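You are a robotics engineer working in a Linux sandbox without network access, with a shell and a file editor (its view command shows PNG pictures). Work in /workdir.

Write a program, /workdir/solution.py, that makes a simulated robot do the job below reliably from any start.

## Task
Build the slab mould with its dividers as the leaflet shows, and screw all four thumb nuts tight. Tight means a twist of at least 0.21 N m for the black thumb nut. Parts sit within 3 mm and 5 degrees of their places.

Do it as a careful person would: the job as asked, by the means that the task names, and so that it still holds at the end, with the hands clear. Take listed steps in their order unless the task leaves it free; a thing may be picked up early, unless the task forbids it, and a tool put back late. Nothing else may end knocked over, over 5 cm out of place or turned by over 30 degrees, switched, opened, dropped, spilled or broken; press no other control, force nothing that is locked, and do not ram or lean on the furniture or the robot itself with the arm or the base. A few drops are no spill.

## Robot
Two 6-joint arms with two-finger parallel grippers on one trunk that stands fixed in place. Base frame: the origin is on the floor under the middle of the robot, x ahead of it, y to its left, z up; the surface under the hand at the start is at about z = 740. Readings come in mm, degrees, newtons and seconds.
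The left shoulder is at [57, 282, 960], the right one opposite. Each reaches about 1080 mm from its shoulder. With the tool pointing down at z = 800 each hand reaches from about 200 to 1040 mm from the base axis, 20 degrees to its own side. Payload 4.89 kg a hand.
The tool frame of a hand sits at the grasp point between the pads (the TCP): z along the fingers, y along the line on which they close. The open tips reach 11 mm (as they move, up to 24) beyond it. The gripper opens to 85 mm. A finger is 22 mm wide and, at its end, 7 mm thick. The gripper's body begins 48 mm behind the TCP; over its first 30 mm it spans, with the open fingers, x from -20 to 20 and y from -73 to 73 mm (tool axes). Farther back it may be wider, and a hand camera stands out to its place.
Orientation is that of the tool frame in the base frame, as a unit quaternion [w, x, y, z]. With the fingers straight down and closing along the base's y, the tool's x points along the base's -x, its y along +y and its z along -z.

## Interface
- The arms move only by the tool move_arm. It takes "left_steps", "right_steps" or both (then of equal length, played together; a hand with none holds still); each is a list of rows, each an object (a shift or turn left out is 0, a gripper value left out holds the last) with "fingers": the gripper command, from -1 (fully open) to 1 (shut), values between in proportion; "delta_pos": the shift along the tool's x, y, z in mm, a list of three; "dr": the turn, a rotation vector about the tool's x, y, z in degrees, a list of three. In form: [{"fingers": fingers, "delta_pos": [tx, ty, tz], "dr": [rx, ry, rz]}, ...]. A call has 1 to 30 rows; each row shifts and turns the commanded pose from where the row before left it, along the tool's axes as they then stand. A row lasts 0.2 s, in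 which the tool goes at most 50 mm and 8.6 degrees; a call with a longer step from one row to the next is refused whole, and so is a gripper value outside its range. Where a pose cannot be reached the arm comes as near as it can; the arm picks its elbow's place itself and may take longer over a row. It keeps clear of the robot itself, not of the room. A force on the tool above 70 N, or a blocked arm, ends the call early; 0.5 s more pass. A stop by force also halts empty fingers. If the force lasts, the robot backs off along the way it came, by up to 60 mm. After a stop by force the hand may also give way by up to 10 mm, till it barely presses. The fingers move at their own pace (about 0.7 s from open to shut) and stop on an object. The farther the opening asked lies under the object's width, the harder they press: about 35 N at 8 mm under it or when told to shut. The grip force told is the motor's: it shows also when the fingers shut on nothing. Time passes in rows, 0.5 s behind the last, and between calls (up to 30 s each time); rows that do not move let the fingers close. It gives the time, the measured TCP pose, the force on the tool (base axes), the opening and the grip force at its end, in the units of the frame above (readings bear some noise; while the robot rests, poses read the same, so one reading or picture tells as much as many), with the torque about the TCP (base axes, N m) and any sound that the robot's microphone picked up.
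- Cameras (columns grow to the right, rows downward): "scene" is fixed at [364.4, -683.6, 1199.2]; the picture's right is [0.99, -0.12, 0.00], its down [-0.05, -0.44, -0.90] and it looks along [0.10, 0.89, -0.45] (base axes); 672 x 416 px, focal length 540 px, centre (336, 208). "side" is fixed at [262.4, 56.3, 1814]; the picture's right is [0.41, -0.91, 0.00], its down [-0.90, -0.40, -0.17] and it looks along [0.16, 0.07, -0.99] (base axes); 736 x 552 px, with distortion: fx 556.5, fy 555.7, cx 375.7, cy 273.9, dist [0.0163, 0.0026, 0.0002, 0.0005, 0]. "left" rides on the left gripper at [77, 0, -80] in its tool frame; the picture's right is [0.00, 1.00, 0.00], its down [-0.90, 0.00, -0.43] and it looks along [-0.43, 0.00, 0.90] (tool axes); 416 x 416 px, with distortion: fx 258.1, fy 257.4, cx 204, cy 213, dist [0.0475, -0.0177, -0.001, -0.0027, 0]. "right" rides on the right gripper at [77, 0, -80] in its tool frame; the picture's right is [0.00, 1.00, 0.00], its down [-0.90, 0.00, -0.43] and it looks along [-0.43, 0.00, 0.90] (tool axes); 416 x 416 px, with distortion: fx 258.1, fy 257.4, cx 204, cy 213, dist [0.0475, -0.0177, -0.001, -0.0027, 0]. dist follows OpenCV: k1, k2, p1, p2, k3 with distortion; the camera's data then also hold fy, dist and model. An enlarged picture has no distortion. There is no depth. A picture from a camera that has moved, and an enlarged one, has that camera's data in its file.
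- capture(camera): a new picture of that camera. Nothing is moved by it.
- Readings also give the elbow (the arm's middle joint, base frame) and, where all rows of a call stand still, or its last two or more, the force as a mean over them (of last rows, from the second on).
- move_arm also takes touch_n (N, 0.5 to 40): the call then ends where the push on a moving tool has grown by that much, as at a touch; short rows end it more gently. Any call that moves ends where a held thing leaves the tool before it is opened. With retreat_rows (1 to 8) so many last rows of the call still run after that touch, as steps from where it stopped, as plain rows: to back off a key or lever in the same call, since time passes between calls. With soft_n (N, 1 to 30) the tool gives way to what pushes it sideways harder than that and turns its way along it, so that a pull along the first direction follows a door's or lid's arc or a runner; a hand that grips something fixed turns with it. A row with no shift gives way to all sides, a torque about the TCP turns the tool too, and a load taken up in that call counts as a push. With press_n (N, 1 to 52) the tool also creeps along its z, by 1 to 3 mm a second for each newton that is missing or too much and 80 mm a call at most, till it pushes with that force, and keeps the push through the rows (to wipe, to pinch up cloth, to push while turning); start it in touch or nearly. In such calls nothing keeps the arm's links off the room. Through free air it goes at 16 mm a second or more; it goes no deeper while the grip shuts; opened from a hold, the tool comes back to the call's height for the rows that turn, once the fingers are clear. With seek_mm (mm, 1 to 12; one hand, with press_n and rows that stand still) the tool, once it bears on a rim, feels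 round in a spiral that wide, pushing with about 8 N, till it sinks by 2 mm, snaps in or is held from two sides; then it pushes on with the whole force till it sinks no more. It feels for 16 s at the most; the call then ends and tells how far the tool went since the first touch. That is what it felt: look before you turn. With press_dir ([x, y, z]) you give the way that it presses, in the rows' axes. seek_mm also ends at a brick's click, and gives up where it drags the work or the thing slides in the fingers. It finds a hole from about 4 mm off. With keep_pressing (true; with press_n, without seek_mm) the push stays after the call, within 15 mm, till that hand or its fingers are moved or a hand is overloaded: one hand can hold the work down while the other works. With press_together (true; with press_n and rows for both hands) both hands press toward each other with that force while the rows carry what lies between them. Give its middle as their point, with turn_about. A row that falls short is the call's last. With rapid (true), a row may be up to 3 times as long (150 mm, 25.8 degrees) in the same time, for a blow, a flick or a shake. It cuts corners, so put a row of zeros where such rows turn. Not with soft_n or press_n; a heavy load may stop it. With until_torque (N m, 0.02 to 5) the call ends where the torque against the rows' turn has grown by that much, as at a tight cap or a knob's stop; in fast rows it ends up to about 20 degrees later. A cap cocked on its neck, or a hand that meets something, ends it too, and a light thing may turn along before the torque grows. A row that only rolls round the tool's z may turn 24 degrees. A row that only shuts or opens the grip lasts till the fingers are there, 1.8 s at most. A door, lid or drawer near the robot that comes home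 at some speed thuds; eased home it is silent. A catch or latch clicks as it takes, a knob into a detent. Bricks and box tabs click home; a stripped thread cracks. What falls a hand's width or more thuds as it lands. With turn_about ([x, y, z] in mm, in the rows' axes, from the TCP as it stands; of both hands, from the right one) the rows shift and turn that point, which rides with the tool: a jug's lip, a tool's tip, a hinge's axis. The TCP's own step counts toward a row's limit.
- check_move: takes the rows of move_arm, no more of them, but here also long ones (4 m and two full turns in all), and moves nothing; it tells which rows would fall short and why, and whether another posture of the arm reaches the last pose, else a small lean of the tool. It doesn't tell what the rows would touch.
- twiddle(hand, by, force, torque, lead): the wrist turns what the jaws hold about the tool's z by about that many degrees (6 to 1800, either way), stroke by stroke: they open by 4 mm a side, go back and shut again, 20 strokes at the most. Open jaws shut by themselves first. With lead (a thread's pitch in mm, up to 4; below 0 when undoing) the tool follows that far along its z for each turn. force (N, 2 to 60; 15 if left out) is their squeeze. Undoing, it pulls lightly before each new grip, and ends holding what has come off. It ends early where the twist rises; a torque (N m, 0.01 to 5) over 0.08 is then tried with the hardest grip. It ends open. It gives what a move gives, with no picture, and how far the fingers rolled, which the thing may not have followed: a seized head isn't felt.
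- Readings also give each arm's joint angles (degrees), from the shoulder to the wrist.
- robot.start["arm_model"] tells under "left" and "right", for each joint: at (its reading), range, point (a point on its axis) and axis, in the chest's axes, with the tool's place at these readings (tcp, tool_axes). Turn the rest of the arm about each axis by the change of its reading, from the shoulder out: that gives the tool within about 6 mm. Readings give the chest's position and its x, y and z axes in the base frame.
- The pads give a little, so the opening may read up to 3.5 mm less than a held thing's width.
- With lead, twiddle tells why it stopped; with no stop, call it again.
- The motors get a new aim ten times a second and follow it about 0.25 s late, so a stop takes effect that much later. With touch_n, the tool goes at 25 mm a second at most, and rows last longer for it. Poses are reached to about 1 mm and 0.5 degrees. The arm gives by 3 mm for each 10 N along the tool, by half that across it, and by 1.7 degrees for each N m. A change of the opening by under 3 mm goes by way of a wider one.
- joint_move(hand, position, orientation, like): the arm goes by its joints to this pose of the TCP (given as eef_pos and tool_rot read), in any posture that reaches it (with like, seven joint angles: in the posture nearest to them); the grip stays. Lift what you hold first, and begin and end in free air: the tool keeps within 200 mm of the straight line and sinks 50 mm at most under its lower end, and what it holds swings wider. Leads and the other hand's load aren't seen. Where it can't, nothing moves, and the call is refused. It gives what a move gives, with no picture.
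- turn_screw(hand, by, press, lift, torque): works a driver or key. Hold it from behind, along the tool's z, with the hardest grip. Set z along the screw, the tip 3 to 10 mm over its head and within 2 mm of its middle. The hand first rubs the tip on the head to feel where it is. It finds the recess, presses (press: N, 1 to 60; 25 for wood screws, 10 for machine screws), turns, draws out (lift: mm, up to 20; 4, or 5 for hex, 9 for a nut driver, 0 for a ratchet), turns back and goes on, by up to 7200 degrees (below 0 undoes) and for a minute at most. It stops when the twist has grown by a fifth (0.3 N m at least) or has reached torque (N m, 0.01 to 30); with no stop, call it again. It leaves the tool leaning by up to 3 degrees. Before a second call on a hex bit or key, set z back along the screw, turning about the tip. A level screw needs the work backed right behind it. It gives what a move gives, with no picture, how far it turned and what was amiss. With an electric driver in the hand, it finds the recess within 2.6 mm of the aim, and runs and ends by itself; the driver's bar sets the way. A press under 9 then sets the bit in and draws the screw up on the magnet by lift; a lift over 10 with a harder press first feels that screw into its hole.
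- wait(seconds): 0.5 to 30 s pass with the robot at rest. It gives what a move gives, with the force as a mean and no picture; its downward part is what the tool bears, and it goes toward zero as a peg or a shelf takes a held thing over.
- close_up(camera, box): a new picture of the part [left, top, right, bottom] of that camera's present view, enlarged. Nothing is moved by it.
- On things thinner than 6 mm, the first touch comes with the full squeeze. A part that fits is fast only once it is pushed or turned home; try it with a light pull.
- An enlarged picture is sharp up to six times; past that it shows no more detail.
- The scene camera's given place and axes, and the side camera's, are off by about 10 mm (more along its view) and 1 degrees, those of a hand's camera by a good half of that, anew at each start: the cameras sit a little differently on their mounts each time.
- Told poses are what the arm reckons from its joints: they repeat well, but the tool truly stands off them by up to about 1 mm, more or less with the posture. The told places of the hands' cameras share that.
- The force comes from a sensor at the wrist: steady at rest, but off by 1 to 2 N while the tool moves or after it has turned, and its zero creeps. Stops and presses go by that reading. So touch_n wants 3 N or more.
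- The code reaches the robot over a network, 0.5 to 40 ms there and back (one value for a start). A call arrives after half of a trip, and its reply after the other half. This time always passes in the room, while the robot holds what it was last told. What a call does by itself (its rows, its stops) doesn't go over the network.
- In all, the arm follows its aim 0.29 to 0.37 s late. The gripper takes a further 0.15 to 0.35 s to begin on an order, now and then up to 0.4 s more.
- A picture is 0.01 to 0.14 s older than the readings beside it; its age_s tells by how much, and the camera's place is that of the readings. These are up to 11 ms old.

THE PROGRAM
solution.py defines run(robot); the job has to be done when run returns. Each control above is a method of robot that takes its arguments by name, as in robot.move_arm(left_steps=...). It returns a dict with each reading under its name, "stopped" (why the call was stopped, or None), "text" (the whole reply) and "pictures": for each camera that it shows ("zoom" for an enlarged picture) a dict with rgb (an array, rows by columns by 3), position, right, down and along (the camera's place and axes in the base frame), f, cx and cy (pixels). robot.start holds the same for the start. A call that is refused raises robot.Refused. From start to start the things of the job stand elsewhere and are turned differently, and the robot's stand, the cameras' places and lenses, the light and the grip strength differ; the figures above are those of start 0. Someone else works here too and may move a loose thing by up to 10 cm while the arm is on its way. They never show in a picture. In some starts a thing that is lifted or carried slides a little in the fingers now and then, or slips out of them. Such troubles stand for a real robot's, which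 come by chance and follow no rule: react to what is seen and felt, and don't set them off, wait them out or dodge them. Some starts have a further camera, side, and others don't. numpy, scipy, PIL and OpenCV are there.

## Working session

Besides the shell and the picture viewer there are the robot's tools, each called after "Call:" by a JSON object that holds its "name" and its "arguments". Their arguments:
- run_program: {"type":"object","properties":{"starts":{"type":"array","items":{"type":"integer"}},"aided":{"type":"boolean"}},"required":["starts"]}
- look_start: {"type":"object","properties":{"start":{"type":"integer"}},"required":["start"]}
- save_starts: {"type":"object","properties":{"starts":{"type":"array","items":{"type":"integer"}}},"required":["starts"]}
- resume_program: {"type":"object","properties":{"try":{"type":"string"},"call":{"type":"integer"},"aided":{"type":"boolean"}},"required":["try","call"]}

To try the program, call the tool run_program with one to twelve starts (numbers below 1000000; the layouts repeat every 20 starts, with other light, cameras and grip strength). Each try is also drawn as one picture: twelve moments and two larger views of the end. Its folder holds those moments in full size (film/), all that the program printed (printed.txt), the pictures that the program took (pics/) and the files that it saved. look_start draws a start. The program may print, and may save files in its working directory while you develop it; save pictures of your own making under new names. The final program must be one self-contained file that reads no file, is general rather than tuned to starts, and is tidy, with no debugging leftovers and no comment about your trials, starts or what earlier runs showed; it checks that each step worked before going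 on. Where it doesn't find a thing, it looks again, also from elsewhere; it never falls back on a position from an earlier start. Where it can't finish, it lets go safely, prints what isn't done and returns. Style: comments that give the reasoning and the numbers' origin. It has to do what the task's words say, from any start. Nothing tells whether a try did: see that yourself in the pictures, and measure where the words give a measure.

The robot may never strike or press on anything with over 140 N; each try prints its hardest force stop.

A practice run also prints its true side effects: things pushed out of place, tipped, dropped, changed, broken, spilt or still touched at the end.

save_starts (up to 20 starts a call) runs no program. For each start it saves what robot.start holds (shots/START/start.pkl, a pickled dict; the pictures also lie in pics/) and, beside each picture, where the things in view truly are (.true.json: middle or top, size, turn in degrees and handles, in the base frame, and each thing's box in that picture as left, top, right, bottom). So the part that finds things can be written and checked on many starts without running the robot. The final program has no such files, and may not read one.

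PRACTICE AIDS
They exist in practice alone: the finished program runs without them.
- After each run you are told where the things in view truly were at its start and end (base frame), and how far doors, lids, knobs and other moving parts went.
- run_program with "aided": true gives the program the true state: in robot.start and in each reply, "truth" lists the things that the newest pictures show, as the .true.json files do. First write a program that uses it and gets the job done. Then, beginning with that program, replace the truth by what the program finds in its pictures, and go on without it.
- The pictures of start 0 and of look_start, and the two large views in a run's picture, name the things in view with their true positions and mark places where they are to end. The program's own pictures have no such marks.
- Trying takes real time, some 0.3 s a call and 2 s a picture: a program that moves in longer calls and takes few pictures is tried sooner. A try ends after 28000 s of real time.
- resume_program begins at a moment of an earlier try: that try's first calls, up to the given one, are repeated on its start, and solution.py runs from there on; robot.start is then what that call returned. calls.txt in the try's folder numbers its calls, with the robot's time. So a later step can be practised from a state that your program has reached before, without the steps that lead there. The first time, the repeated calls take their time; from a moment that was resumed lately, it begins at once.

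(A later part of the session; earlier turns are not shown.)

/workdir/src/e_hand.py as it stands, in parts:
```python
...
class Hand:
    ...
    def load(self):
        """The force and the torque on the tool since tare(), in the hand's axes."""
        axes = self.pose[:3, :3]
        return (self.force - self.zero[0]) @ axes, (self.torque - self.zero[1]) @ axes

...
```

```bash
cd /workdir; sed -n 1,330p src/f_job.py
```

```text
# ---------------------------------------------------------------------------- the job

def show(frame):  #DEV
    return "[%.2f %.2f %.2f | %.2f %.2f %.2f]" % (*frame[:3, 3], *angles(frame))  #DEV


def note(*words):  #DEV
    print(*words, flush=True)  #DEV


MAP_LOW, MAP_HIGH = (170.0, -680.0), (930.0, 840.0)     # the table as far as the arms reach
REACH = 870.0               # Hand.stretch up to which the arm still has room to move
# The leaflet's easel stands behind the base and leans back by 0.4 mm for each mm of height. At
# the height of a carried part, 130 mm, that leaves this much room behind the mould's middle.
EASEL_ROOM = 150.0
# The table ends some 665 mm left of the mould, a wall stands 120 mm beyond, and the left
# wrist stands out by 210 mm. That leaves this much room for the left hand.
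LEFT_ROOM = 570.0
TIGHT = 0.3                 # N m: the 0.21 asked for, and twice the torque reading's scatter
STROKE = 170.0              # twiddle turns the hand clockwise by up to this much from where it starts


class Seat:
    """A place on the mould: the part's pose there, in the mould's frame, and what guides it in.

    A guide is (pose of a part that is there already, its kind, a point in that part's frame):
    the middle of a groove or slot. A stud is (pose of its tip, None, its middle).
    """

    def __init__(self, name, kind, place, guides=(), ledges=()):
        self.name, self.kind, self.place, self.guides = name, kind, place, guides
        # How far over its seat the part may catch on something, from the highest down.
        self.ledges = [z - (place[2, 3] - kind.height) for z in ledges]

    def poses(self):
        """A part without grooves fits either way round."""
        return [self.place] if self.kind.grooved else [self.place, self.place @ pose(yaw=180)]


def leaflet():
    """The seats, in one list for each step of the leaflet."""
    def stud(x, y):
        return pose(x * STUD_X, y * STUD_Y, STUD_TOP), None, np.zeros(3)

    def guide(seat, point):
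        local = apply(inv(seat.place), [*point, seat.place[2, 3]])
        return seat.place, seat.kind, local

    long_walls = [Seat(f"{name} long wall", LONG_WALL, pose(0, y * STUD_Y, WALL_TOP, 90 + 90 * y),
                       [stud(-1, y), stud(1, y)], [STUD_TOP, STUD_SHOULDER]) for y, name in ((-1, "far"), (1, "near"))]
    short_walls = [Seat(f"{name} short wall", SHORT_WALL, pose(x * SHORT_WALL_X, 0, WALL_TOP, 90 * x),
                        [guide(wall, (x * SHORT_WALL_X, y * (STUD_Y - 7.5))) for wall, y in zip(long_walls, (-1, 1))],
                        [WALL_TOP]) for x, name in ((-1, "right"), (1, "left"))]
    long_dividers = [Seat(f"{name} long divider", LONG_DIVIDER, pose(0, y * LONG_DIVIDER_Y, DIVIDER_TOP),
                          [guide(wall, (x * (SHORT_WALL_X - 5.5), y * LONG_DIVIDER_Y))
                           for wall, x in zip(short_walls, (-1, 1))],
                          [WALL_TOP]) for y, name in ((-1, "far"), (1, "near"))]
    # Chamfers guide the short dividers on all sides, so the studs place them well enough.
    near_studs = [stud(-1, 1), stud(1, 1)]
    short_dividers = [Seat(f"short divider {k + 1}", SHORT_DIVIDER, pose(x, 0, DIVIDER_TOP, 90),
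                           near_studs, [DIVIDER_TOP, WALL_TOP, DIVIDER_TOP / 2])
                      for k, x in enumerate(SHORT_DIVIDER_X)]
    batten_top = WALL_TOP + BATTEN.height
    battens = [Seat(f"{name} batten", BATTEN, pose(x * STUD_X, 0, batten_top, 90),
                    near_studs, [STUD_TOP, STUD_SHOULDER]) for x, name in ((-1, "right"), (1, "left"))]
    # The nuts go on from left to right, so that each arm can take those on its own side.
    nuts = [[Seat(f"{depth} {side} thumb nut", NUT, pose(x * STUD_X, y * STUD_Y, batten_top + NUT.height),
                  [stud(x, y)], [STUD_TOP])]
            for x, side in ((1, "left"), (-1, "right")) for y, depth in ((-1, "far"), (1, "near"))]
    return [long_walls, short_walls, long_dividers, short_dividers, battens, *nuts]


class Held:
    """A part in a hand, or about to be: its pose in the hand's frame."""

    def __init__(self, hand, kind, place, gripped=False):
        self.hand, self.kind, self.origin = hand, kind, place
        self.in_hand = inv(hand.pose) @ place
        self.free = SHIFT if gripped or kind is NUT else LEVEL
        if gripped:     # the flat pads centre the part and set it square
            yaw, pitch, _ = angles(self.in_hand)
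            self.in_hand = pose(self.in_hand[0, 3], 0, self.in_hand[2, 3], 180 * round(yaw / 180), pitch)
        # The camera sees the part from beside the fingers to a little behind itself. Of the
        # edges across the part, only those below the camera are taken.
        x = apply(self.in_hand, kind.outline[:, :3])[:, 0] - hand.lens[0]
        limit = np.where(np.abs(kind.outline[:, 4]) > 0.99, -hand.lens[0] - 16, 20)
        seen = (x > -22) & (x < limit)
        if kind.width < 10:
            # A sheet's side, seen at a glancing angle, can pass for its top: that edge is left out.
            seen &= kind.outline[:, 4] * apply(inv(self.in_hand), hand.lens)[1] < kind.width / 2 + 0.3
        self.outline = kind.outline if kind is NUT else kind.outline[seen]
        self.far = kind.outline[(x > 20) & (x < 62) & (np.abs(kind.outline[:, 3]) > 0.99)]  #DEV

    def sight(self, search):
        """The fit of the part's outline in a new picture, and its pose in the hand by that."""
        view = self.hand.zoom(apply(self.hand.pose @ self.in_hand, self.outline[:, :3]), 8)
        hand = view.told @ inv(CAMERA_ON_HAND)      # a picture tells its pose with more digits
        fit = Fit([view], hand @ self.in_hand, self.outline, self.kind, self.free, search)
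        far = ""  #DEV
        if len(self.far):  #DEV
            far = "far %.2f" % (inv(fit.pose) @ Fit([view], fit.pose, self.far, self.kind, (0,), reach=2.5).pose)[0, 3]  #DEV
        note("  sight", show(inv(self.in_hand) @ inv(hand) @ fit.pose), f"{fit.along:.2f} {fit.across:.2f} g {getattr(fit, 'growth', 0):.2f}", far, "gap", self.hand.gap)  #DEV
        return fit, inv(hand) @ fit.pose

    def measure(self):
        fit, in_hand = self.sight(3)
        if fit.sure():
            self.in_hand[int(self.kind is NUT):2, 3] = in_hand[int(self.kind is NUT):2, 3]
        return fit.sure()

    def feet(self):
        return apply(self.in_hand, [(x * self.kind.length / 2, 0, -self.kind.height) for x in (-1, 1)])

    def loaded_end(self, force, torque):
        """Which end bears a push from below: 1 or -1 along the hand's x, 0 for both."""
        lever = -1000 * torque[1] / max(force[2], 1.0) - self.in_hand[0, 3]
        return int(np.sign(lever)) if abs(lever) > self.kind.length / 4 else 0

    def search(self, aim, force, end):
        """Poses of the hand that move a caught end round in rings, while the other end stays.

        A ring begins where a chamfer would push the part: along the sideways force.
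        """
        middle = pose(self.in_hand[0, 3])
        first = math.atan2(force[1], force[0])
        for radius in (1.0, 1.8, 2.6):
            for turn in first + np.linspace(0, 2 * math.pi, 8, endpoint=False):
                x, y = radius * math.cos(turn), radius * math.sin(turn)
                swing = math.degrees(end * y / self.kind.length)
                yield aim @ middle @ pose(x, y / 2 if end else y, 0, swing) @ inv(middle)


class Job:
    def __init__(self, robot):
        self.robot = robot
        self.left, self.right = Hand(robot, "left"), Hand(robot, "right")
        self.active = None
        self.mould = None
        self.home = None        # the mould's middle where it was first seen
        self.overview = []
        self.guesses = {}
        self.steps = leaflet()
        self.done = []
        self.failures = 0       # since the last part went in

    @property
    def table(self):
        return self.mould[2, 3] - LINER_OVER_TABLE

    @property
    def clear(self):
        """The height of the TCP at which open fingers pass over all parts, nuts on the studs too."""
        return self.table + 145

    # ------------------------------------------------------------------------ looking round

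    def park(self, hand):
        y = min(520.0, (0.0 if self.home is None else self.home[1]) + LEFT_ROOM - 140) if hand is self.left else -520.0
        hand.travel(pose(420, y, 1040, yaw_of(hand.aim) if hand.held else 0), over=max(hand.aim[2, 3], 950))

    def use(self, hand):
        """Clears the other arm out of the way; calibrates this hand's camera at its first use."""
        if self.active is not hand:
            self.park(self.left if hand is self.right else self.right)
            self.active = hand
        if hand.liner_height is None:
            self.calibrate(hand)
        self.mould = at_height(self.mould, hand.liner_height)
        return hand

    def look_down(self, hand, x, y):
        """A picture from 420 mm over the table; it covers some 320 by 600 mm."""
        hand.travel(hand.over((x, y, 740.0), 420, pitch=12), over=950, gap=FULL_GAP)
        return hand.look()

    def find_mould(self, hand):
        """Finds the liner from high up, looking where it was last and then all over the table."""
        spots = [(540, 90), (420, -60), (420, 300), (660, 300), (660, -60)]
        if self.mould is not None:
            spots.insert(0, (self.mould[0, 3] + 10, self.mould[1, 3]))
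        z = 740.0 + LINER_OVER_TABLE if self.mould is None else self.mould[2, 3]
        for x, y in spots:
            x = min(x, hand.axis[0] + math.sqrt(max(740 ** 2 - (y - hand.axis[1]) ** 2, 300 ** 2)))
            view = self.look_down(hand, x, y)
            guess = Plan([view], z, MAP_LOW, MAP_HIGH, 2.0).liner()
            if guess is not None:
                fit = Fit([view], guess, LINER_OUTLINE, "liner", LEVEL, search=8, reach=5)
                note("mould", fit)  #DEV
                self.mould = fit.pose if fit.sure() else guess
                self.home = self.mould[:2, 3] if self.home is None else self.home
                return
        raise Trouble("the mould base is not to be seen")

    def calibrate(self, hand):
        """Finds how the hand's camera really sits, from views of the liner at many poses.

        Heights tell the camera's lean, shifts its turn, yaws its place beside the fingers and
        pitches its place along them. The poses change little by little, so each view is foreseen well enough.
        """
        self.find_mould(hand)
        turn = yaw_of(self.mould) - 90
        corners = [(x, y, 0) for x in (-107, 107) for y in (-78, 78)]
        sightings = []
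        for yaw, pitch, height, aside in ((0, 0, 400, 0), (0, 0, 220, 0), (0, -20, 240, 0), (30, 10, 260, 0),
                                          (80, 0, 230, 0), (80, 0, 380, 0), (0, 14, 300, -120), (0, 14, 300, 120),
                                          (-80, 0, 380, 0), (-80, 0, 230, 0)):
            ahead = height * math.tan(math.radians(14 - 0.9 * pitch))
            goal = hand.over(self.mould[:3, 3], height, turn + yaw, pitch, ahead, aside)
            excess = max(0.0, hand.stretch(goal) - 820)     # a stretched arm looks from nearer itself
            goal[:2, 3] -= excess * (goal[:2, 3] - hand.axis[:2]) / np.linalg.norm(goal[:2, 3] - hand.axis[:2])
            hand.travel(goal, over=self.clear)
            rough = Fit([hand.look()], self.mould, LINER_OUTLINE, "liner", LEVEL_AND_HEIGHT, search=12, reach=7)
            views = [hand.zoom(apply(rough.pose, corner), 30) for corner in corners]
            fit = Fit(views, rough.pose, LINER_OUTLINE, "liner", range(6), reach=3)
            for view, rows, spots in fit.matches:
                sightings.append((view.told, rows, apply(inv(view.camera), spots)))
            hand.mount, self.mould, miss = solve_mount(sightings, hand.mount, self.mould)
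        note("calib", show(hand.mount), show(self.mould), f"{miss:.3f}")  #DEV
        if miss > 0.5:
            raise Trouble(f"the {hand.side} camera's views of the liner do not agree")
        hand.liner_height = self.mould[2, 3]

    def survey(self):
        """Pictures of the whole table, in two rows, each hand taking its own side."""
        self.overview, self.guesses = [], {}
        middle = self.home[1]
        for hand in sorted((self.left, self.right), key=lambda h: h is not self.active):
            self.use(hand)
            near_y, far_y = (middle + 150, middle + 400) if hand is self.left else (middle - 160, middle - 400)
            for x, y in ((650, near_y), (400, near_y), (400, far_y), (650, far_y)):
                self.overview.append(self.look_down(hand, x, y))

    def open_table(self, plan, kind):
        """Where loose parts can be: on the table, not on the mould and not on the leaflet."""
        local = np.abs(apply(inv(self.mould), plan.points))
        off_mould = (local[..., 0] > 152) | (local[..., 1] > 110)
        # The table's rim is of the long walls' wood; other parts may lie over it.
        table = plan.table(0 if kind is LONG_WALL else 24)
        return table & off_mould & (plan.points[..., 1] < self.home[1] + LEFT_ROOM + 40)

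    def guesses_for(self, kind):
        """Where the overview shows parts of a kind, in the order in which they are to be taken."""
        if kind not in self.guesses:
            plan = Plan(self.overview, self.table + kind.rest, MAP_LOW, MAP_HIGH, 2.0)
            found = plan.find(kind, self.open_table(plan, kind) & ~plan.leaflet())
            note("guesses", kind.name, [(round(s, 2), *np.round(p[:2, 3]).tolist()) for s, p in found])  #DEV
            count = sum(seat.kind is kind for seat in self.open_seats())
            places = [place for _, place in found]
            # Nuts go from left to right; other parts from the outside in, which makes room for the next.
            likely = sorted(places[:count], key=lambda p: -p[1, 3] if kind is NUT else -apart(p, self.mould))
            self.guesses[kind] = likely + places[count:count + 1]
        return self.guesses[kind]

    def find_part(self, seats):
        """A hand and the exact pose of a loose part for these seats. If need be, all the table is looked at again."""
        kind = seats[0].kind
        for again in (False, True):
            if again:
                self.survey()
            guesses = self.guesses_for(kind)
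            while guesses:
                hand = self.use(self.choose_hand(guesses[0], seats))
                place = self.inspect(hand, kind, guesses.pop(0))
                if place is not None:
                    return hand, place
        raise Trouble(f"no loose {kind.name} is to be seen")

    def inspect(self, hand, kind, guess):
        """Looks straight down on a part. Its exact pose, or None if none stands thereabouts."""
        for _ in range(3):
            yaw = wrap(yaw_of(guess), 180) if kind is not NUT else 0.0
            height = {LONG_WALL: 290, NUT: 210}.get(kind, 250)
            pitch = 18 if kind is not NUT else 0
            guess = at_height(guess, self.table + kind.rest)
            goal = hand.over(guess[:3, 3], height, yaw, pitch)
            if hand.stretch(goal) > REACH - 30:
                goal = hand.over(guess[:3, 3], height, yaw, 0, ahead=0.35 * height)
            goal[1, 3] = min(goal[1, 3], self.home[1] + LEFT_ROOM - 50)
            hand.travel(goal, over=self.clear, gap=FULL_GAP)
            plan = Plan([hand.look()], guess[2, 3], guess[:2, 3] - 260, guess[:2, 3] + 260, 1.5)
            found = plan.find(kind, self.open_table(plan, kind))
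            found = [(score - apart(place, guess) / 150, place) for score, place in found if score > 0.35]
            if not found:
                return None
            place = max(found, key=lambda item: item[0])[1]
            note("inspect", kind.name, show(guess), "->", show(place))  #DEV
            if apart(place, guess) < 15 and (kind is NUT or abs(wrap(yaw_of(place) - yaw, 180)) < 8):
                break
            guess = place
        ends = [(x * kind.length / 2, 0, 0) for x in (-1, 0, 1)]
        views = [hand.zoom(apply(place, ends[k:k + 2]), kind.width / 2 + 8) for k in ((0, 1) if kind is not NUT else (0,))]
        if kind is NUT:
            views = [hand.zoom(place[:3, 3], 25)]
        fits = [Fit(views, place @ pose(yaw=turn), kind.outline, kind, SHIFT if kind is NUT else LEVEL_AND_HEIGHT, search=5)
                for turn in ((0, 180) if kind.grooved else (0,))]
        note("  fits", *fits)  #DEV
        best = max(fits, key=lambda fit: fit.along + fit.across)
        return at_height(best.pose, place[2, 3]) if best.sure() else None

    # ------------------------------------------------------------------------ picking up

    def choose_hand(self, guess, seats):
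        """The hand that has to stretch least for a part and the nearest of its seats."""
        def stretch(hand):
            return max(hand.stretch(guess), min(hand.stretch(self.mould @ seat.place) for seat in seats))

        if self.active is not None and stretch(self.active) < 780:
            return self.active
        return min((self.left, self.right), key=stretch)

    def room(self, grip, gap):
        """How far the gripper, at a pose and opening, stays from the mould as it stands by now."""
        points = apply(inv(self.mould) @ grip, gripper_outline(gap))
        boxes = [(np.eye(4), BASE_SIZE)] + [(seat.place, (seat.kind.length, seat.kind.width)) for seat in self.done]
        boxes += [(pose(x * STUD_X, y * STUD_Y, STUD_TOP), (8, 8)) for x in (-1, 1) for y in (-1, 1)]
        room = math.inf
        for top, size in boxes:
            local = apply(inv(top), points)
            outside = np.maximum(np.abs(local[local[:, 2] < 1.5, :2]) - np.array(size) / 2, 0)
            room = np.linalg.norm(outside, axis=1).min(initial=room)
        return room

    def choose_grip(self, hand, kind, place, seats):
        """(the hand's pose on the part, seat, the part's pose in it), with the least wrist roll; or None.

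        After a failure the next best is taken, so that the same thing is not tried over and over.
        """
        z = TIP_REACH - kind.grip_depth
        if kind is NUT:
            grips = [(0, pose(0, 0, z, yaw)) for yaw in (0, 45, -45, 90, -90)]
```

```bash
cd /workdir; sed -n 330,640p src/f_job.py
```

```text
            grips = [(0, pose(0, 0, z, yaw)) for yaw in (0, 45, -45, 90, -90)]
        else:
            grips = [(300 * rank, pose(yaw=turn) @ pose(-landmark - hand.lens[0], 0, z))
                     for rank, landmark in enumerate(kind.landmarks) for turn in (0, 180)]
        options = []
        for (cost, grip), (order, seat) in itertools.product(grips, enumerate(seats)):
            # A nut goes on its stud with the hand wound back by half a stroke, whatever its grip.
            upright = pose(*apply(self.mould, seat.place[:3, 3]), STROKE / 2 - yaw_of(grip))
            for target in [inv(self.mould) @ upright] if kind is NUT else seat.poses():
                ends = place @ grip, self.mould @ target @ grip
                if all(hand.can_roll_to(end) and hand.stretch(end) < REACH and self.room(end, kind.opening) > 3 for end in ends):
                    options.append((cost + 100 * order + sum(abs(yaw_of(end)) for end in ends), grip, seat, target))
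        options.sort(key=lambda option: option[0])
        skip = self.failures // 2 % max(len(options), 1)
        for _, grip, seat, target in options[skip:] + options[:skip]:
            if hand.can_go(at_height(place @ grip, self.clear), place @ grip):
                return grip, seat, target
        return None

    def draw_away(self, hand, batten):
        """Slides a batten 22 mm away from the mould, with the fingertips on its top."""
        note("== draw away")  #DEV
        away = -np.sign(apply(inv(batten), self.mould[:3, 3])[1]) * batten[:3, 1]
        hand.travel(pose(*batten[:3, 3] + (0, 0, TIP_REACH + 8), wrap(yaw_of(batten) + 90, 180)), over=self.clear, gap=40)
        if hand.feel_down(batten[2, 3] + TIP_REACH - 6, 1.5):
            pressed = raised(hand.aim, -3)      # some 6 N
            hand.follow([pressed] + hand.line(pressed, pose(*22 * away) @ pressed, speed=4))
        hand.go(raised(hand.aim, 20))

    def pick(self, hand, kind, place, grip):
        """Grips a part and lifts it to the height at which it is carried."""
        hover = kind.grip_depth + 12
        hand.travel(raised(place @ grip, hover), over=self.clear, gap=kind.opening)
        # Someone may have moved the part meanwhile, so it is looked at once more.
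        fit, _ = Held(hand, kind, place).sight(5)
        if not fit.sure() or kind is NUT and apart(fit.pose, place) > 2:
            raise Trouble(f"the {kind.name} is no longer where it was seen")
        place = place if kind is NUT else fit.pose      # a nut is now seen at a slant, less exactly
        above = raised(place @ grip, hover)
        hand.go(above)
        hand.align(above, np.array([[-30, 0, -TIP_REACH], [30, 0, -TIP_REACH]]), 0.5)
        if hand.feel_down(above[2, 3] - hover, 4, touch=6):
            raise Trouble(f"the fingers met something on their way to the {kind.name}")
        hand.open_to(0)
        held = Held(hand, kind, place, gripped=True)
        if not (kind.width - 4 < hand.gap < kind.width + 2 and held.measure()):
            hand.open_to(kind.opening)
            raise Trouble(f"the fingers missed the {kind.name}")
        note("  in hand", show(held.in_hand))  #DEV
        hand.held = held
        self.lift(held)
        return held

    def carry_height(self, held):
        """The TCP's height at which the part's foot passes 30 mm over the nuts on the studs."""
        return self.table + 130 + held.kind.height - held.in_hand[2, 3]

    def lift(self, held):
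        hand = held.hand
        if not hand.follow(hand.line(hand.aim, raised(hand.aim, 24), 6, eased=False), still=0):
            raise Trouble(f"lifting the {held.kind.name} was stopped: {hand.reply['stopped']}")
        hand.go(at_height(hand.aim, self.carry_height(held)), speed=30)
        held.measure()

    def carry(self, held, goal):
        """Takes a part to a pose of the hand. It is turned only where it cannot swing into the easel."""
        hand, over = held.hand, self.carry_height(held)
        if abs(yaw_of(goal) - yaw_of(hand.aim)) > 25:
            x, y, z = hand.aim[:3, 3]
            x = min(x, self.home[0] + EASEL_ROOM - np.abs(held.feet()[:, 0]).max())
            hand.travel(pose(x, y, z, yaw_of(hand.aim)), over)
            hand.travel(pose(x, y, z, yaw_of(goal)), over)
        hand.travel(goal, over)

    # ------------------------------------------------------------------------ fitting in

    def measure_seat(self, held, seat, target):
        """Where the part has to go, from its guides as the holding hand's camera sees them."""
        hand = held.hand
        level = self.mould @ target @ inv(held.in_hand)
        yaw = yaw_of(level)
        heading = pose(*level[:3, 3], yaw)
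        # The held part hides a strip below the camera, so the hand stands off toward the middle.
        side = 1 if apply(inv(heading), self.mould[:3, 3])[1] < 0 else -1
        aside = 0 if held.kind is NUT else side * (22 + 1.3 * held.kind.width)
        expected, seen = [], []
        for frame, kind, point in seat.guides:
            frame = self.mould @ frame
            spot = apply(frame, point)
            height = self.carry_height(held) + 85 - spot[2]
            # As nearly from above as the arm's reach and the easel allow.
            least = 0 if held.kind is NUT else np.clip(apply(inv(heading), spot)[0] + 77, 10, 0.25 * height)
            for ahead in np.arange(least, 0.6 * height, 5):
                goal = hand.over(spot, height, yaw, 0, ahead, aside)
                if hand.stretch(goal) < REACH and apply(goal, held.feet())[:, 0].max() < self.home[0] + EASEL_ROOM:
                    break
            self.carry(held, goal)
            view = hand.zoom(spot, 26)
            if kind is None:
                found = find_stud(view, frame, 6)
            else:
                fit = Fit([view], frame, near(kind.outline, point, 22), kind, SHIFT, search=5)
                note("  guide", fit)  #DEV
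                found = apply(fit.pose, point) if fit.sure(0.4) else None
            if found is None:
                return None
            note("  guide off", np.round((found - spot) @ heading[:3, :3], 2))  #DEV
            expected.append(spot)
            seen.append(found)
        expected, seen = np.array(expected), np.array(seen)
        turn = 0.0
        if np.linalg.norm(expected[-1] - expected[0]) > 100:
            (ex, ey, _), (sx, sy, _) = expected[1] - expected[0], seen[1] - seen[0]
            turn = wrap(math.degrees(math.atan2(sy, sx) - math.atan2(ey, ex)))
            note("  span", round(math.hypot(sx, sy) - math.hypot(ex, ey), 2), "turn", round(turn, 2))  #DEV
        self.mould = pose(*seen.mean(axis=0), turn) @ pose(*-expected.mean(axis=0)) @ self.mould
        return self.mould @ target

    def insert(self, held, seat, place):
        """Lowers the part into its seat by feel. True if it went all the way."""
        hand, ledges = held.hand, list(seat.ledges)
        goal = place @ inv(held.in_hand)
        aim = raised(goal, ledges[0] + 5)
        self.carry(held, aim)
        hand.tare()
        hand.align(aim, held.feet(), 0.35)
        hand.tare()
        caught_at, caught_end, search, push = math.inf, 0, None, 0.0
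        seated = min(6.0, 0.3 * ledges[-1])     # with one end on the lowest ledge, it would stop at half of that
        for _ in range(80):
            force, torque = hand.load()
            height = hand.pose[2, 3] - goal[2, 3]
            note("  down", show(inv(goal) @ hand.pose), np.round(force, 1), np.round(torque, 2))  #DEV
            # A push at one end shows in the torque as well. The readings scatter by 0.5 N, and a
            # batten tips in the fingers at 2.4 N, so a light push counts if it is read twice.
            before, push = push, max(force[2], (force[2] + 2000 * abs(torque[1]) / held.kind.length) / 2)
            caught = push > 2.2 or min(push, before) > 1.2
            if caught and height < seated:
                return True
            if max(np.linalg.norm(force[:2]), abs(torque[2]) / 0.1) > (3.0 if caught else 1.4):
                # It rubs: give way by what the arm's springiness has stored.
                aim = aim @ pose(*np.clip(0.3 * force[:2], -0.9, 0.9), 0, np.clip(1.7 * torque[2], -0.4, 0.4))
            elif caught:
                end = held.loaded_end(force, torque)
                if height < caught_at - 2.5 or end not in (0, caught_end):
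                    caught_at, caught_end, search = height, end, held.search(aim, force, end)
                    note("  search", end)  #DEV
                # It slides on the ledge under a light push, and sinks where it fits.
                z = aim[2, 3] + (push > 4.5)
                if (aim := next(search, None)) is None:
                    return False
                aim = at_height(aim, z)
            elif any(-4 < height - ledge < 6 for ledge in ledges):
                aim = raised(aim, -1 if push > 1.2 else -2)
            else:
                stop = max([ledge + 3 for ledge in ledges if ledge < height] + [-5])
                touched = hand.feel_down(goal[2, 3] + stop, 2.5, 5)
                aim, height = hand.aim, hand.pose[2, 3] - goal[2, 3]
                if stop < 0 and height < seated:
                    note("  seated", touched, show(inv(goal) @ hand.pose))  #DEV
                    return True
                if touched:
                    ledges.append(height)
            hand.follow([aim], still=3)
        return False

    def screw(self, held, seat, place):
        """Sets a nut on its stud and turns it down till it is tight."""
        hand = held.hand
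        goal = place @ inv(held.in_hand)
        start = raised(goal, seat.ledges[0] + 5)
        self.carry(held, start)
        hand.tare()
        hand.align(start, held.feet(), 0.35)
        hand.tare()
        touched = hand.feel_down(goal[2, 3] + 2, 1.0)
        height = hand.pose[2, 3] - goal[2, 3]
        note("  nut down", touched, show(inv(goal) @ hand.pose))  #DEV
        if not touched or abs(height - seat.ledges[0]) > 3:
            return False
        hand.held, turned = None, 0.0
        for _ in range(6):
            rolled, tight = hand.twiddle(1800, TIGHT)
            turned += rolled
            note("  twiddled", rolled, tight, show(inv(goal) @ hand.pose), "gap", hand.gap)  #DEV
            if tight or hand.gap < NUT.width:
                break
            # Wind back, and down by as much as the nut has sunk.
            hand.go(raised(goal, max(height - THREAD_PITCH * turned / 360, 0)))
        hand.go(raised(hand.aim, NUT.grip_depth + 10), speed=15)
        if not tight or THREAD_PITCH * turned / 360 < height - 2.5:
            raise Trouble(f"the {seat.name} did not run down its thread and come tight")
        return True

    def release(self, held):
        hand = held.hand
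        hand.open_to(held.kind.opening)
        hand.held = None
        hand.go(raised(hand.aim, held.kind.grip_depth + 10), speed=15)

    def check(self, hand, seat, target):
        kind, place = seat.kind, self.mould @ target
        hand.travel(hand.over(place[:3, 3], 260, wrap(yaw_of(hand.aim), 180), 10, ahead=20), over=self.clear, gap=FULL_GAP)
        ends = [(x * kind.length / 2, 0, 0) for x in (-1, 0, 1)]
        views = [hand.zoom(apply(place, ends[k:k + 2]), kind.width / 2 + 8) for k in (0, 1)]
        fit = Fit(views, place, kind.outline, kind, LEVEL_AND_HEIGHT, search=4)
        note("  placed", show(inv(place) @ fit.pose), f"{fit.along:.2f} {fit.across:.2f}")  #DEV

    def set_down(self, held, place):
        """Stands the held part on a place, by feel, and lets go; gives its pose there."""
        hand = held.hand
        goal = place @ inv(held.in_hand)
        self.carry(held, raised(goal, 25))
        hand.align(raised(goal, 25), held.feet(), 0.4)
        hand.feel_down(goal[2, 3] - 4, 2.0)
        standing = hand.pose @ held.in_hand
        self.release(held)
        return pose(*standing[:2, 3], place[2, 3], yaw_of(standing))

    # ------------------------------------------------------------------------ the order of work

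    def open_seats(self):
        return [seat for step in self.steps for seat in step if seat not in self.done]

    def take(self, seats):
        """Picks up a part so that it can go into one of the seats; gives it, that seat and its pose there."""
        kind = seats[0].kind
        hand, place = self.find_part(seats)
        self.guesses[kind].insert(0, place)     # where to look first if this fails
        choice = self.choose_grip(hand, kind, place, seats)
        if choice is None and kind is BATTEN:
            self.draw_away(hand, place)
            raise Trouble("the batten lay too near the mould to be gripped, and was drawn away")
        if choice is None and kind is SHORT_WALL:
            # The wrist cannot roll far enough to turn its grooves inward: it is turned in two goes, on the liner.
            note("== flip")  #DEV
            stands = [Seat("liner", kind, pose(0, 0, kind.height, yaw)) for yaw in (0, 180)]
            if choice := self.choose_grip(hand, kind, place, stands):
                place = self.set_down(self.pick(hand, kind, place, choice[0]), self.mould @ choice[2])
                choice = self.choose_grip(hand, kind, place, seats)
        if choice is None:
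            raise Trouble(f"the {hand.side} hand finds no way to take the {kind.name} to its seat")
        grip, seat, target = choice
        note("==", seat.name, hand.side, "t", hand.reply["time"], "grip", show(grip))  #DEV
        return self.pick(hand, kind, place, grip), seat, target

    def place_one(self, seats):
        held, seat, target = self.take(seats)
        hand = held.hand
        for _ in range(4):
            place = self.measure_seat(held, seat, target)
            if place is None:
                # Someone may have moved the mould. The free hand has the better view.
                self.find_mould(self.use(self.left if hand is self.right else self.right))
                self.use(hand)
                continue
            held.measure()
            if self.screw(held, seat, place) if seat.kind is NUT else self.insert(held, seat, place):
                break
            self.lift(held)
        else:
            raise Trouble(f"the {seat.name} does not go in")
        if seat.kind is not NUT:
            self.release(held)
            self.check(hand, seat, target)
        self.guesses[seat.kind].pop(0)
        self.done.append(seat)
        self.failures = 0

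    def count_failure(self, why):
        print("Trying again:", why)
        note("!! failure:", why)  #DEV
        self.failures += 1
        if self.failures > 5:
            raise GiveUp(why)

    def free_hands(self):
        """Puts back what a hand still holds, and raises it clear."""
        hand = self.active
        hand.follow([], still=2)
        if hand.held is not None and hand.gap > hand.held.kind.width - 3:
            self.lift(hand.held)
            self.set_down(hand.held, hand.held.origin)
        hand.held = None
        if self.mould is not None and hand.aim[2, 3] < self.clear:
            hand.go(at_height(hand.aim, self.clear), speed=20)

    def work(self):
        for step in self.steps:
            while seats := [seat for seat in step if seat not in self.done]:
                try:
                    if not self.overview:
                        self.use(self.left)
                        self.survey()
                    self.place_one(seats)
                except Trouble as trouble:
                    self.count_failure(trouble)
                    self.free_hands()
        self.park(self.active)


class GiveUp(Exception):
    pass


def run(robot):
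    try:
        Job(robot).work()
    except Trouble as trouble:
        print("Not done:", trouble)
```

```bash
cd /workdir; cat dev/harness.py dev/build.sh dev/ed.py dev/log.sh dev/stats.py dev/off_state.py dev/x_drop.py
```

```text
# ============ DEV harness: counts calls, saves state, resumes
import pickle, os, traceback, json as _json
class _Counting:
    def __init__(self, robot, n=0):
        self._r, self.n, self.start, self.Refused = robot, n, robot.start, robot.Refused
    def __getattr__(self, name):
        f = getattr(self._r, name)
        def call(**kw):
            self.n += 1
            r = f(**kw)
            if _CFG.get("verbose"):
                if name != "close_up": note("   [%d] %s" % (self.n, name), " | ".join(l for l in r["text"].split("\n") if not l.startswith(("left_", "right_", "chest"))), {k: v for k, v in r.items() if not k.startswith(("left_", "right_", "chest", "text", "pictures", "truth"))})
            if "truth" in r and name == "close_up": _watch(r)
            return r
        return call
_known, _last, _job = {}, {}, []
_NAMES = {"long wall": "long mould wall", "short wall": "short mould wall", "batten": "dark batten", "thumb nut": "black thumb nut"}
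def _watch(r):
    job = _job[0]; h = job.active; mine = None
    if h is not None and h.held is not None:
        c = [t for t in r["truth"] if t["name"] == _NAMES.get(h.held.kind.name, h.held.kind.name)]
        c = [t for t in c if np.linalg.norm(np.array(t["centre"]) - h.pose[:3, 3]) < 75]
        if c:
            mine = min(c, key=lambda t: np.linalg.norm(np.array(t["centre"]) - h.pose[:3, 3]))
            l = np.r_[apply(inv(h.pose), mine["centre"]), mine["tilt"]]
            if _last.get("id") != id(h.held) or np.abs(l - _last["l"]).max() > 1.6:
                note("  TRUE in hand" if _last.get("id") != id(h.held) else "!!TRUE slid", np.round(l, 1), "zext", mine["foot_top_z"][1] - mine["foot_top_z"][0], "call", job.robot.n)
                _last.update(id=id(h.held), l=l)
    for t in r["truth"]:
        if t is mine: continue
        k = _known.setdefault(t["name"], [])
        p = np.array(t["centre"])
        if not k or min(np.linalg.norm(p - q) for q in k) > 6:
            inm = job.mould is not None and np.all(np.abs(apply(inv(job.mould), p)[:2]) < (140, 95)) and "base" not in t["name"]
            if job.guesses and not inm and np.linalg.norm(p - h.pose[:3, 3]) > 45 or t["tilt"] > 3:
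                note("!!TRUE new place", t["name"], t["centre"], "yaw", t["yaw"], "tilt", t["tilt"], "call", job.robot.n, "t", h.reply["time"])
            k.append(p)
_CFG = _json.load(open("/workdir/dev/cfg.json"))
def _pack(o):
    if isinstance(o, View):
        return ("View", dict(o.__dict__, rgb=o.rgb.astype(np.float16)))
    return o
def _save(job):
    kinds = {k.name: v for k, v in job.guesses.items()}
    hands = {h.side: {k: v for k, v in h.__dict__.items() if k not in ("robot", "reply", "held")} for h in (job.left, job.right)}
    rest = {k: v for k, v in job.__dict__.items() if k not in ("robot", "left", "right", "active", "guesses", "overview", "steps", "done")}
    rest["done"] = [s.name for s in job.done]
    st = dict(hands=hands, guesses=kinds, overview=[_pack(v)[1] for v in job.overview], rest=rest, active=job.active.side,
              n=job.robot.n, start={k: job.robot.start[k] for k in ("arm_model", "chest position")},
              lens={s: {k: v for k, v in job.robot.start["pictures"][s].items() if k != "rgb"} for s in ("left", "right")})
    pickle.dump(st, open("state_%d.pkl" % job.robot.n, "wb"))
    _json.dump([float(c) for h in (job.left, job.right) for c in h.pose[:3, 3]], open("state_%d.json" % job.robot.n, "w"))
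    note("#### saved at call", job.robot.n, "done", len(job.done), "t", job.active.reply["time"])
def _load(robot):
    import glob
    here = np.r_[robot.start["left_eef_pos"], robot.start["right_eef_pos"]]
    fs = sorted(glob.glob("/workdir/runs/*/state_*.json"), reverse=True)
    path = next(f for f in fs if np.abs(np.array(_json.load(open(f))) - here).max() < 0.45)[:-4] + "pkl"
    note("resuming", path)
    st = pickle.load(open(path, "rb"))
    robot.n = st["n"]
    first = dict(robot.start); first.update(st["start"]); first["pictures"] = st["lens"]
    r = robot._r.wait(seconds=0.5); robot.n += 1
    for k, v in r.items():
        if k != "pictures": first.setdefault(k, v)
    robot.start = first
    job = Job(robot)
    for h in (job.left, job.right):
        h.__dict__.update(st["hands"][h.side])
    job.__dict__.update(st["rest"]); job.active = getattr(job, st["active"])
    job.done = [s for step in job.steps for s in step if s.name in job.done]
    if job.home is None: job.home = job.mould[:2, 3]
    names = {k.name: k for k in (LONG_WALL, SHORT_WALL, LONG_DIVIDER, SHORT_DIVIDER, BATTEN, NUT)}
    job.guesses = {names[k]: v for k, v in st["guesses"].items()}
    for d in st["overview"]:
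        v = View.__new__(View); v.__dict__.update(d); v.rgb = v.rgb.astype(np.float32); job.overview.append(v)
    return job
_place_one = Job.place_one
def _wrapped(self, *a):
    if _CFG.get("save", True): _save(self)
    if len(self.done) >= _CFG.get("stop_after", 99): raise SystemExit
    return _place_one(self, *a)
Job.place_one = _wrapped
_log = []
def note(*w):
    _log.append(" ".join(str(x) for x in w)); open("log.txt", "a").write(_log[-1] + "\n")
def run(robot):
    robot = _Counting(robot)
    try:
        job = _load(robot) if robot.start["time"] > 1 else Job(robot)
        _job.append(job)
        if _CFG.get("skip"): job.steps = [s for s in job.steps if not any(w in s[0].name for w in _CFG["skip"])]
        if _CFG.get("exec"):
            exec(open(_CFG["exec"]).read(), dict(globals(), job=job, robot=robot))
        else:
            job.work()
            note("ALL DONE", job.active.reply["time"])
            m = job.mould; v = job.look_down(job.active, m[0, 3] + 10, m[1, 3]); g = Plan([v], m[2, 3], MAP_LOW, MAP_HIGH, 2.0).liner()
            note("liner at end", g is not None and show(inv(m) @ g))
    except SystemExit:
        pass
    except Exception:
        note(traceback.format_exc()); print(traceback.format_exc()[-250:])
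#!/bin/bash
# dev/build.sh [extra.py]  -> solution.py with DEV lines
cd /workdir; cat src/[a-z]_*.py $1 > solution.py; python3 -m py_compile solution.py && rm -rf __pycache__
def sub(path, old, new):
    s=open(path).read(); assert s.count(old)==1,(path,old[:50],s.count(old)); open(path,'w').write(s.replace(old,new))
def between(path,a,b,new):
    s=open(path).read(); i=s.index(a); j=s.index(b,i); open(path,'w').write(s[:i]+new+s[j:])
J='/workdir/src/f_job.py'; H='/workdir/src/e_hand.py'; F='/workdir/src/d_fit.py'; V='/workdir/src/c_vision.py'; K='/workdir/src/b_kit.py'; G='/workdir/src/a_geometry.py'; D='/workdir/dev/harness.py'
#!/bin/bash
# dev/log.sh RUNDIRGLOB [from-pattern]
for d in /workdir/runs/$1; do echo "##### $d"; grep -v -e '^  File' -e '^    [a-z~^]' -e '^stopped: stopped in row.*as much as was asked' $d/log.txt | sed -n "/${2:-.}/,\$p" | cut -c1-${W:-170} | sed 's/ 0.00 0.00\]/]/g; s/along/al/g; s/across/ac/g'; done
import glob,re,sys
import numpy as np
num=lambda s:[float(x) for x in re.findall(r'-?\d+\.?\d*(?:e-?\d+)?',s)]
for d in sorted(glob.glob('/workdir/runs/'+sys.argv[1])):
    print('##',d.split('/')[-1])
    blocks=re.split(r'\n== ',open(d+'/log.txt').read())[1:]
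    for b in blocks:
        L=b.split('\n'); name=L[0].split(' t ')[0]
        if len(sys.argv)>2 and not re.search(sys.argv[2],name): continue
        if 'grip' not in L[0]: print('  ',name); continue
        s=[num(l) for l in L if l.startswith('  sight')]
        sign=-1 if abs(num(L[0].split('grip')[1])[3])>90 else 1
        seat=[num(l)[:4] for l in L if l.startswith('  seated')]
        pl=[num(l)[:4] for l in L if l.startswith('  placed')]
        downs=[l for l in L if l.startswith('  down')]
        if not seat and downs: seat=[num(downs[-1])[:4]]
        print('  %-28s t%5.0f'%(name,num(L[0].split(' t ')[1])[0]),'x:',' '.join('%5.2f'%(sign*k[0]) for k in s[:4]),'| n',len(downs),'srch',sum(l.startswith('  search') for l in L),'seat',seat[-1:] ,'placed',pl[-1:], 'SLID' if 'TRUE slid' in b else '', 'FAIL' if '!! fail' in b else '')
import pickle, glob, sys, numpy as np
src = "".join(open(f).read() for f in sorted(glob.glob("/workdir/src/[a-z]_*.py")))
exec(src, globals())
def load_state(path):
    st = pickle.load(open(path, "rb"))
    views = []
    for d in st["overview"]:
        v = View.__new__(View); v.__dict__.update(d); v.rgb = v.rgb.astype(np.float32); views.append(v)
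    return st, views
import json
from PIL import Image
def states(run):
    return sorted(glob.glob(f'/workdir/runs/{run}/state_*.pkl'), key=lambda s:int(s.split('_')[-1][:-4]))
def zooms(run):
    return sorted(glob.glob(f'/workdir/runs/{run}/pics/*_zoom.json'), key=lambda s:int(s.split('/')[-1].split('_')[0]))
def load_view(f, mount, gains=None):
    j=json.load(open(f)); j['rgb']=np.array(Image.open(f[:-4]+'png').convert('RGB'))
    g=white_balance(j['rgb'], np.ones(3)) if gains is None else gains
    return View(j, mount, g)
def img(plan): return np.rot90(np.nan_to_num(plan.rgb).clip(0,255).astype(np.uint8))[:, ::-1]
import random
job.use(job.left); job.survey()
plan = [(s[0].kind, s) for s in job.steps[:6]]
for kind, seats in plan:
    n = 4 if kind is NUT else len(seats)
    guesses = list(job.guesses_for(kind))[:n]
    for g in guesses:
        try:
            hand = job.use(job.left if g[1,3] > job.home[1] - 30 else job.right)
            place = job.inspect(hand, kind, g)
            if place is None: note("DROP none", kind.name); continue
            if abs(wrap(yaw_of(place))) > 90: grip = pose(0,0,TIP_REACH-kind.grip_depth,180)
            else: grip = pose(0,0,TIP_REACH-kind.grip_depth)
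            if kind is LONG_WALL: grip = grip @ pose(-15)
            if kind is LONG_DIVIDER: grip = grip @ pose(-15)
            if job.room(place@grip, kind.opening) < 3 or not hand.can_go(place@grip): continue
            h = random.choice((40, 80, 125))
            job.carry_height = lambda held: place[2,3] + grip[2,3] + h
            held = job.pick(hand, kind, place, grip)
            hand.open_to(kind.width + 3.5); hand.held = None
            hand.follow([], still=5)
            hand.travel(hand.over(place[:3,3], 280, 0, 18), over=job.clear, gap=85)
            r = robot.close_up(camera=hand.side, box=[0,0,416,416])
            c = [t for t in r["truth"] if t["name"] == _NAMES.get(kind.name, kind.name)]
            t = min(c, key=lambda t: np.linalg.norm(np.array(t["centre"][:2]) - place[:2,3])) if c else None
            note("DROP", kind.name, h, "call", robot.n, t and (np.round(np.array(t["centre"]) - place[:3,3] + (0,0,kind.height/2)), "yaw", round(wrap(t["yaw"]-yaw_of(place),90)), "tilt", t["tilt"], t["foot_top_z"]), hand.reply.get("sound"))
        except Trouble as e:
            note("DROP trouble", kind.name, e)
            job.active.held = None
            job.active.go(at_height(job.active.aim, job.clear))
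```

View /workdir/start0/pics/000_scene.png

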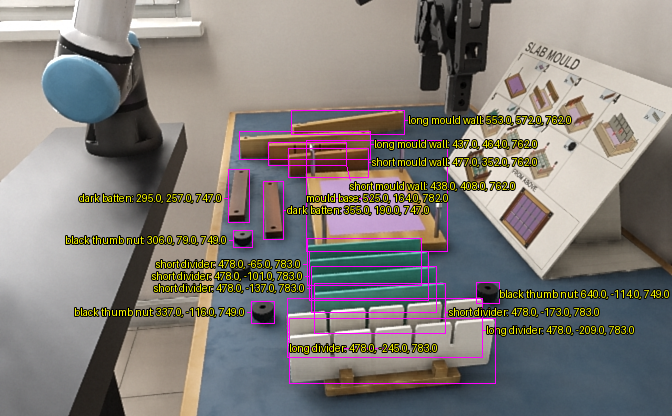

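```bash
cd /workdir; echo '{}' > dev/cfg.json; cp -r src src_020; ls runs | tail -30; ls shots | head -30; python3 - <<'E'
import json,glob
import numpy as np
for s in range(20):
    f=glob.glob(f'/workdir/shots/{s}/pics/*_side.true.json')+glob.glob(f'/workdir/shots/{s}/pics/*_scene.true.json')
    if not f: print(s,'none'); continue
    things={}
    for g in f:
        j=json.load(open(g))
        if s==0 and g==f[0]: print(json.dumps(j)[:900])
        break
E
```

```text
008_start2
008_start7
008_start9
009_start0
009_start2
010_start0
010_start2
011_start2
012_start0
012_start2
013_start0
014_start0
015_start2
016_start2
017_start2
018_start2
019_start0
020_start1
020_start11
020_start15
020_start3
020_start4
020_start5
020_start8
020_start9
021_start9
022_start15
022_start4
022_start8
022_start9
0
1
10
11
12
13
14
15
16
17
18
19
2
3
4
5
6
7
8
9
{"time_s": 0.0, "things": [{"name": "mould base", "centre": [525.0, 164.0, 782.0], "size": [296.0, 204.0, 84.0], "yaw": -91.0, "tilt": 0, "foot_top_z": [740.0, 824.0], "box": [297, 150, 476, 309]}, {"name": "long mould wall", "centre": [553.0, 572.0, 762.0], "size": [292.0, 20.0, 45.0], "yaw": 15.0, "tilt": 0, "foot_top_z": [740.0, 785.0], "box": [184, 67, 229, 212]}, {"name": "short mould wall", "centre": [438.0, 408.0, 762.0], "size": [15.0, 167.0, 45.0], "yaw": -94.0, "tilt": 0, "foot_top_z": [740.0, 785.0], "box": [228, 180, 282, 261]}, {"name": "long divider", "centre": [478.0, -209.0, 783.0], "size": [223.0, 4.0, 62.0], "yaw": 0.0, "tilt": 0, "foot_top_z": [752.0, 814.0], "box": [535, 270, 590, 384]}, {"name": "dark batten", "centre": [355.0, 190.0, 747.0], "size": [28.0, 204.0, 14.0], "yaw": 1.0, "tilt": 0, "foot_top_z": [740.0, 754.0], "box": [288, 277, 391, 331]}, {"name": "long
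```

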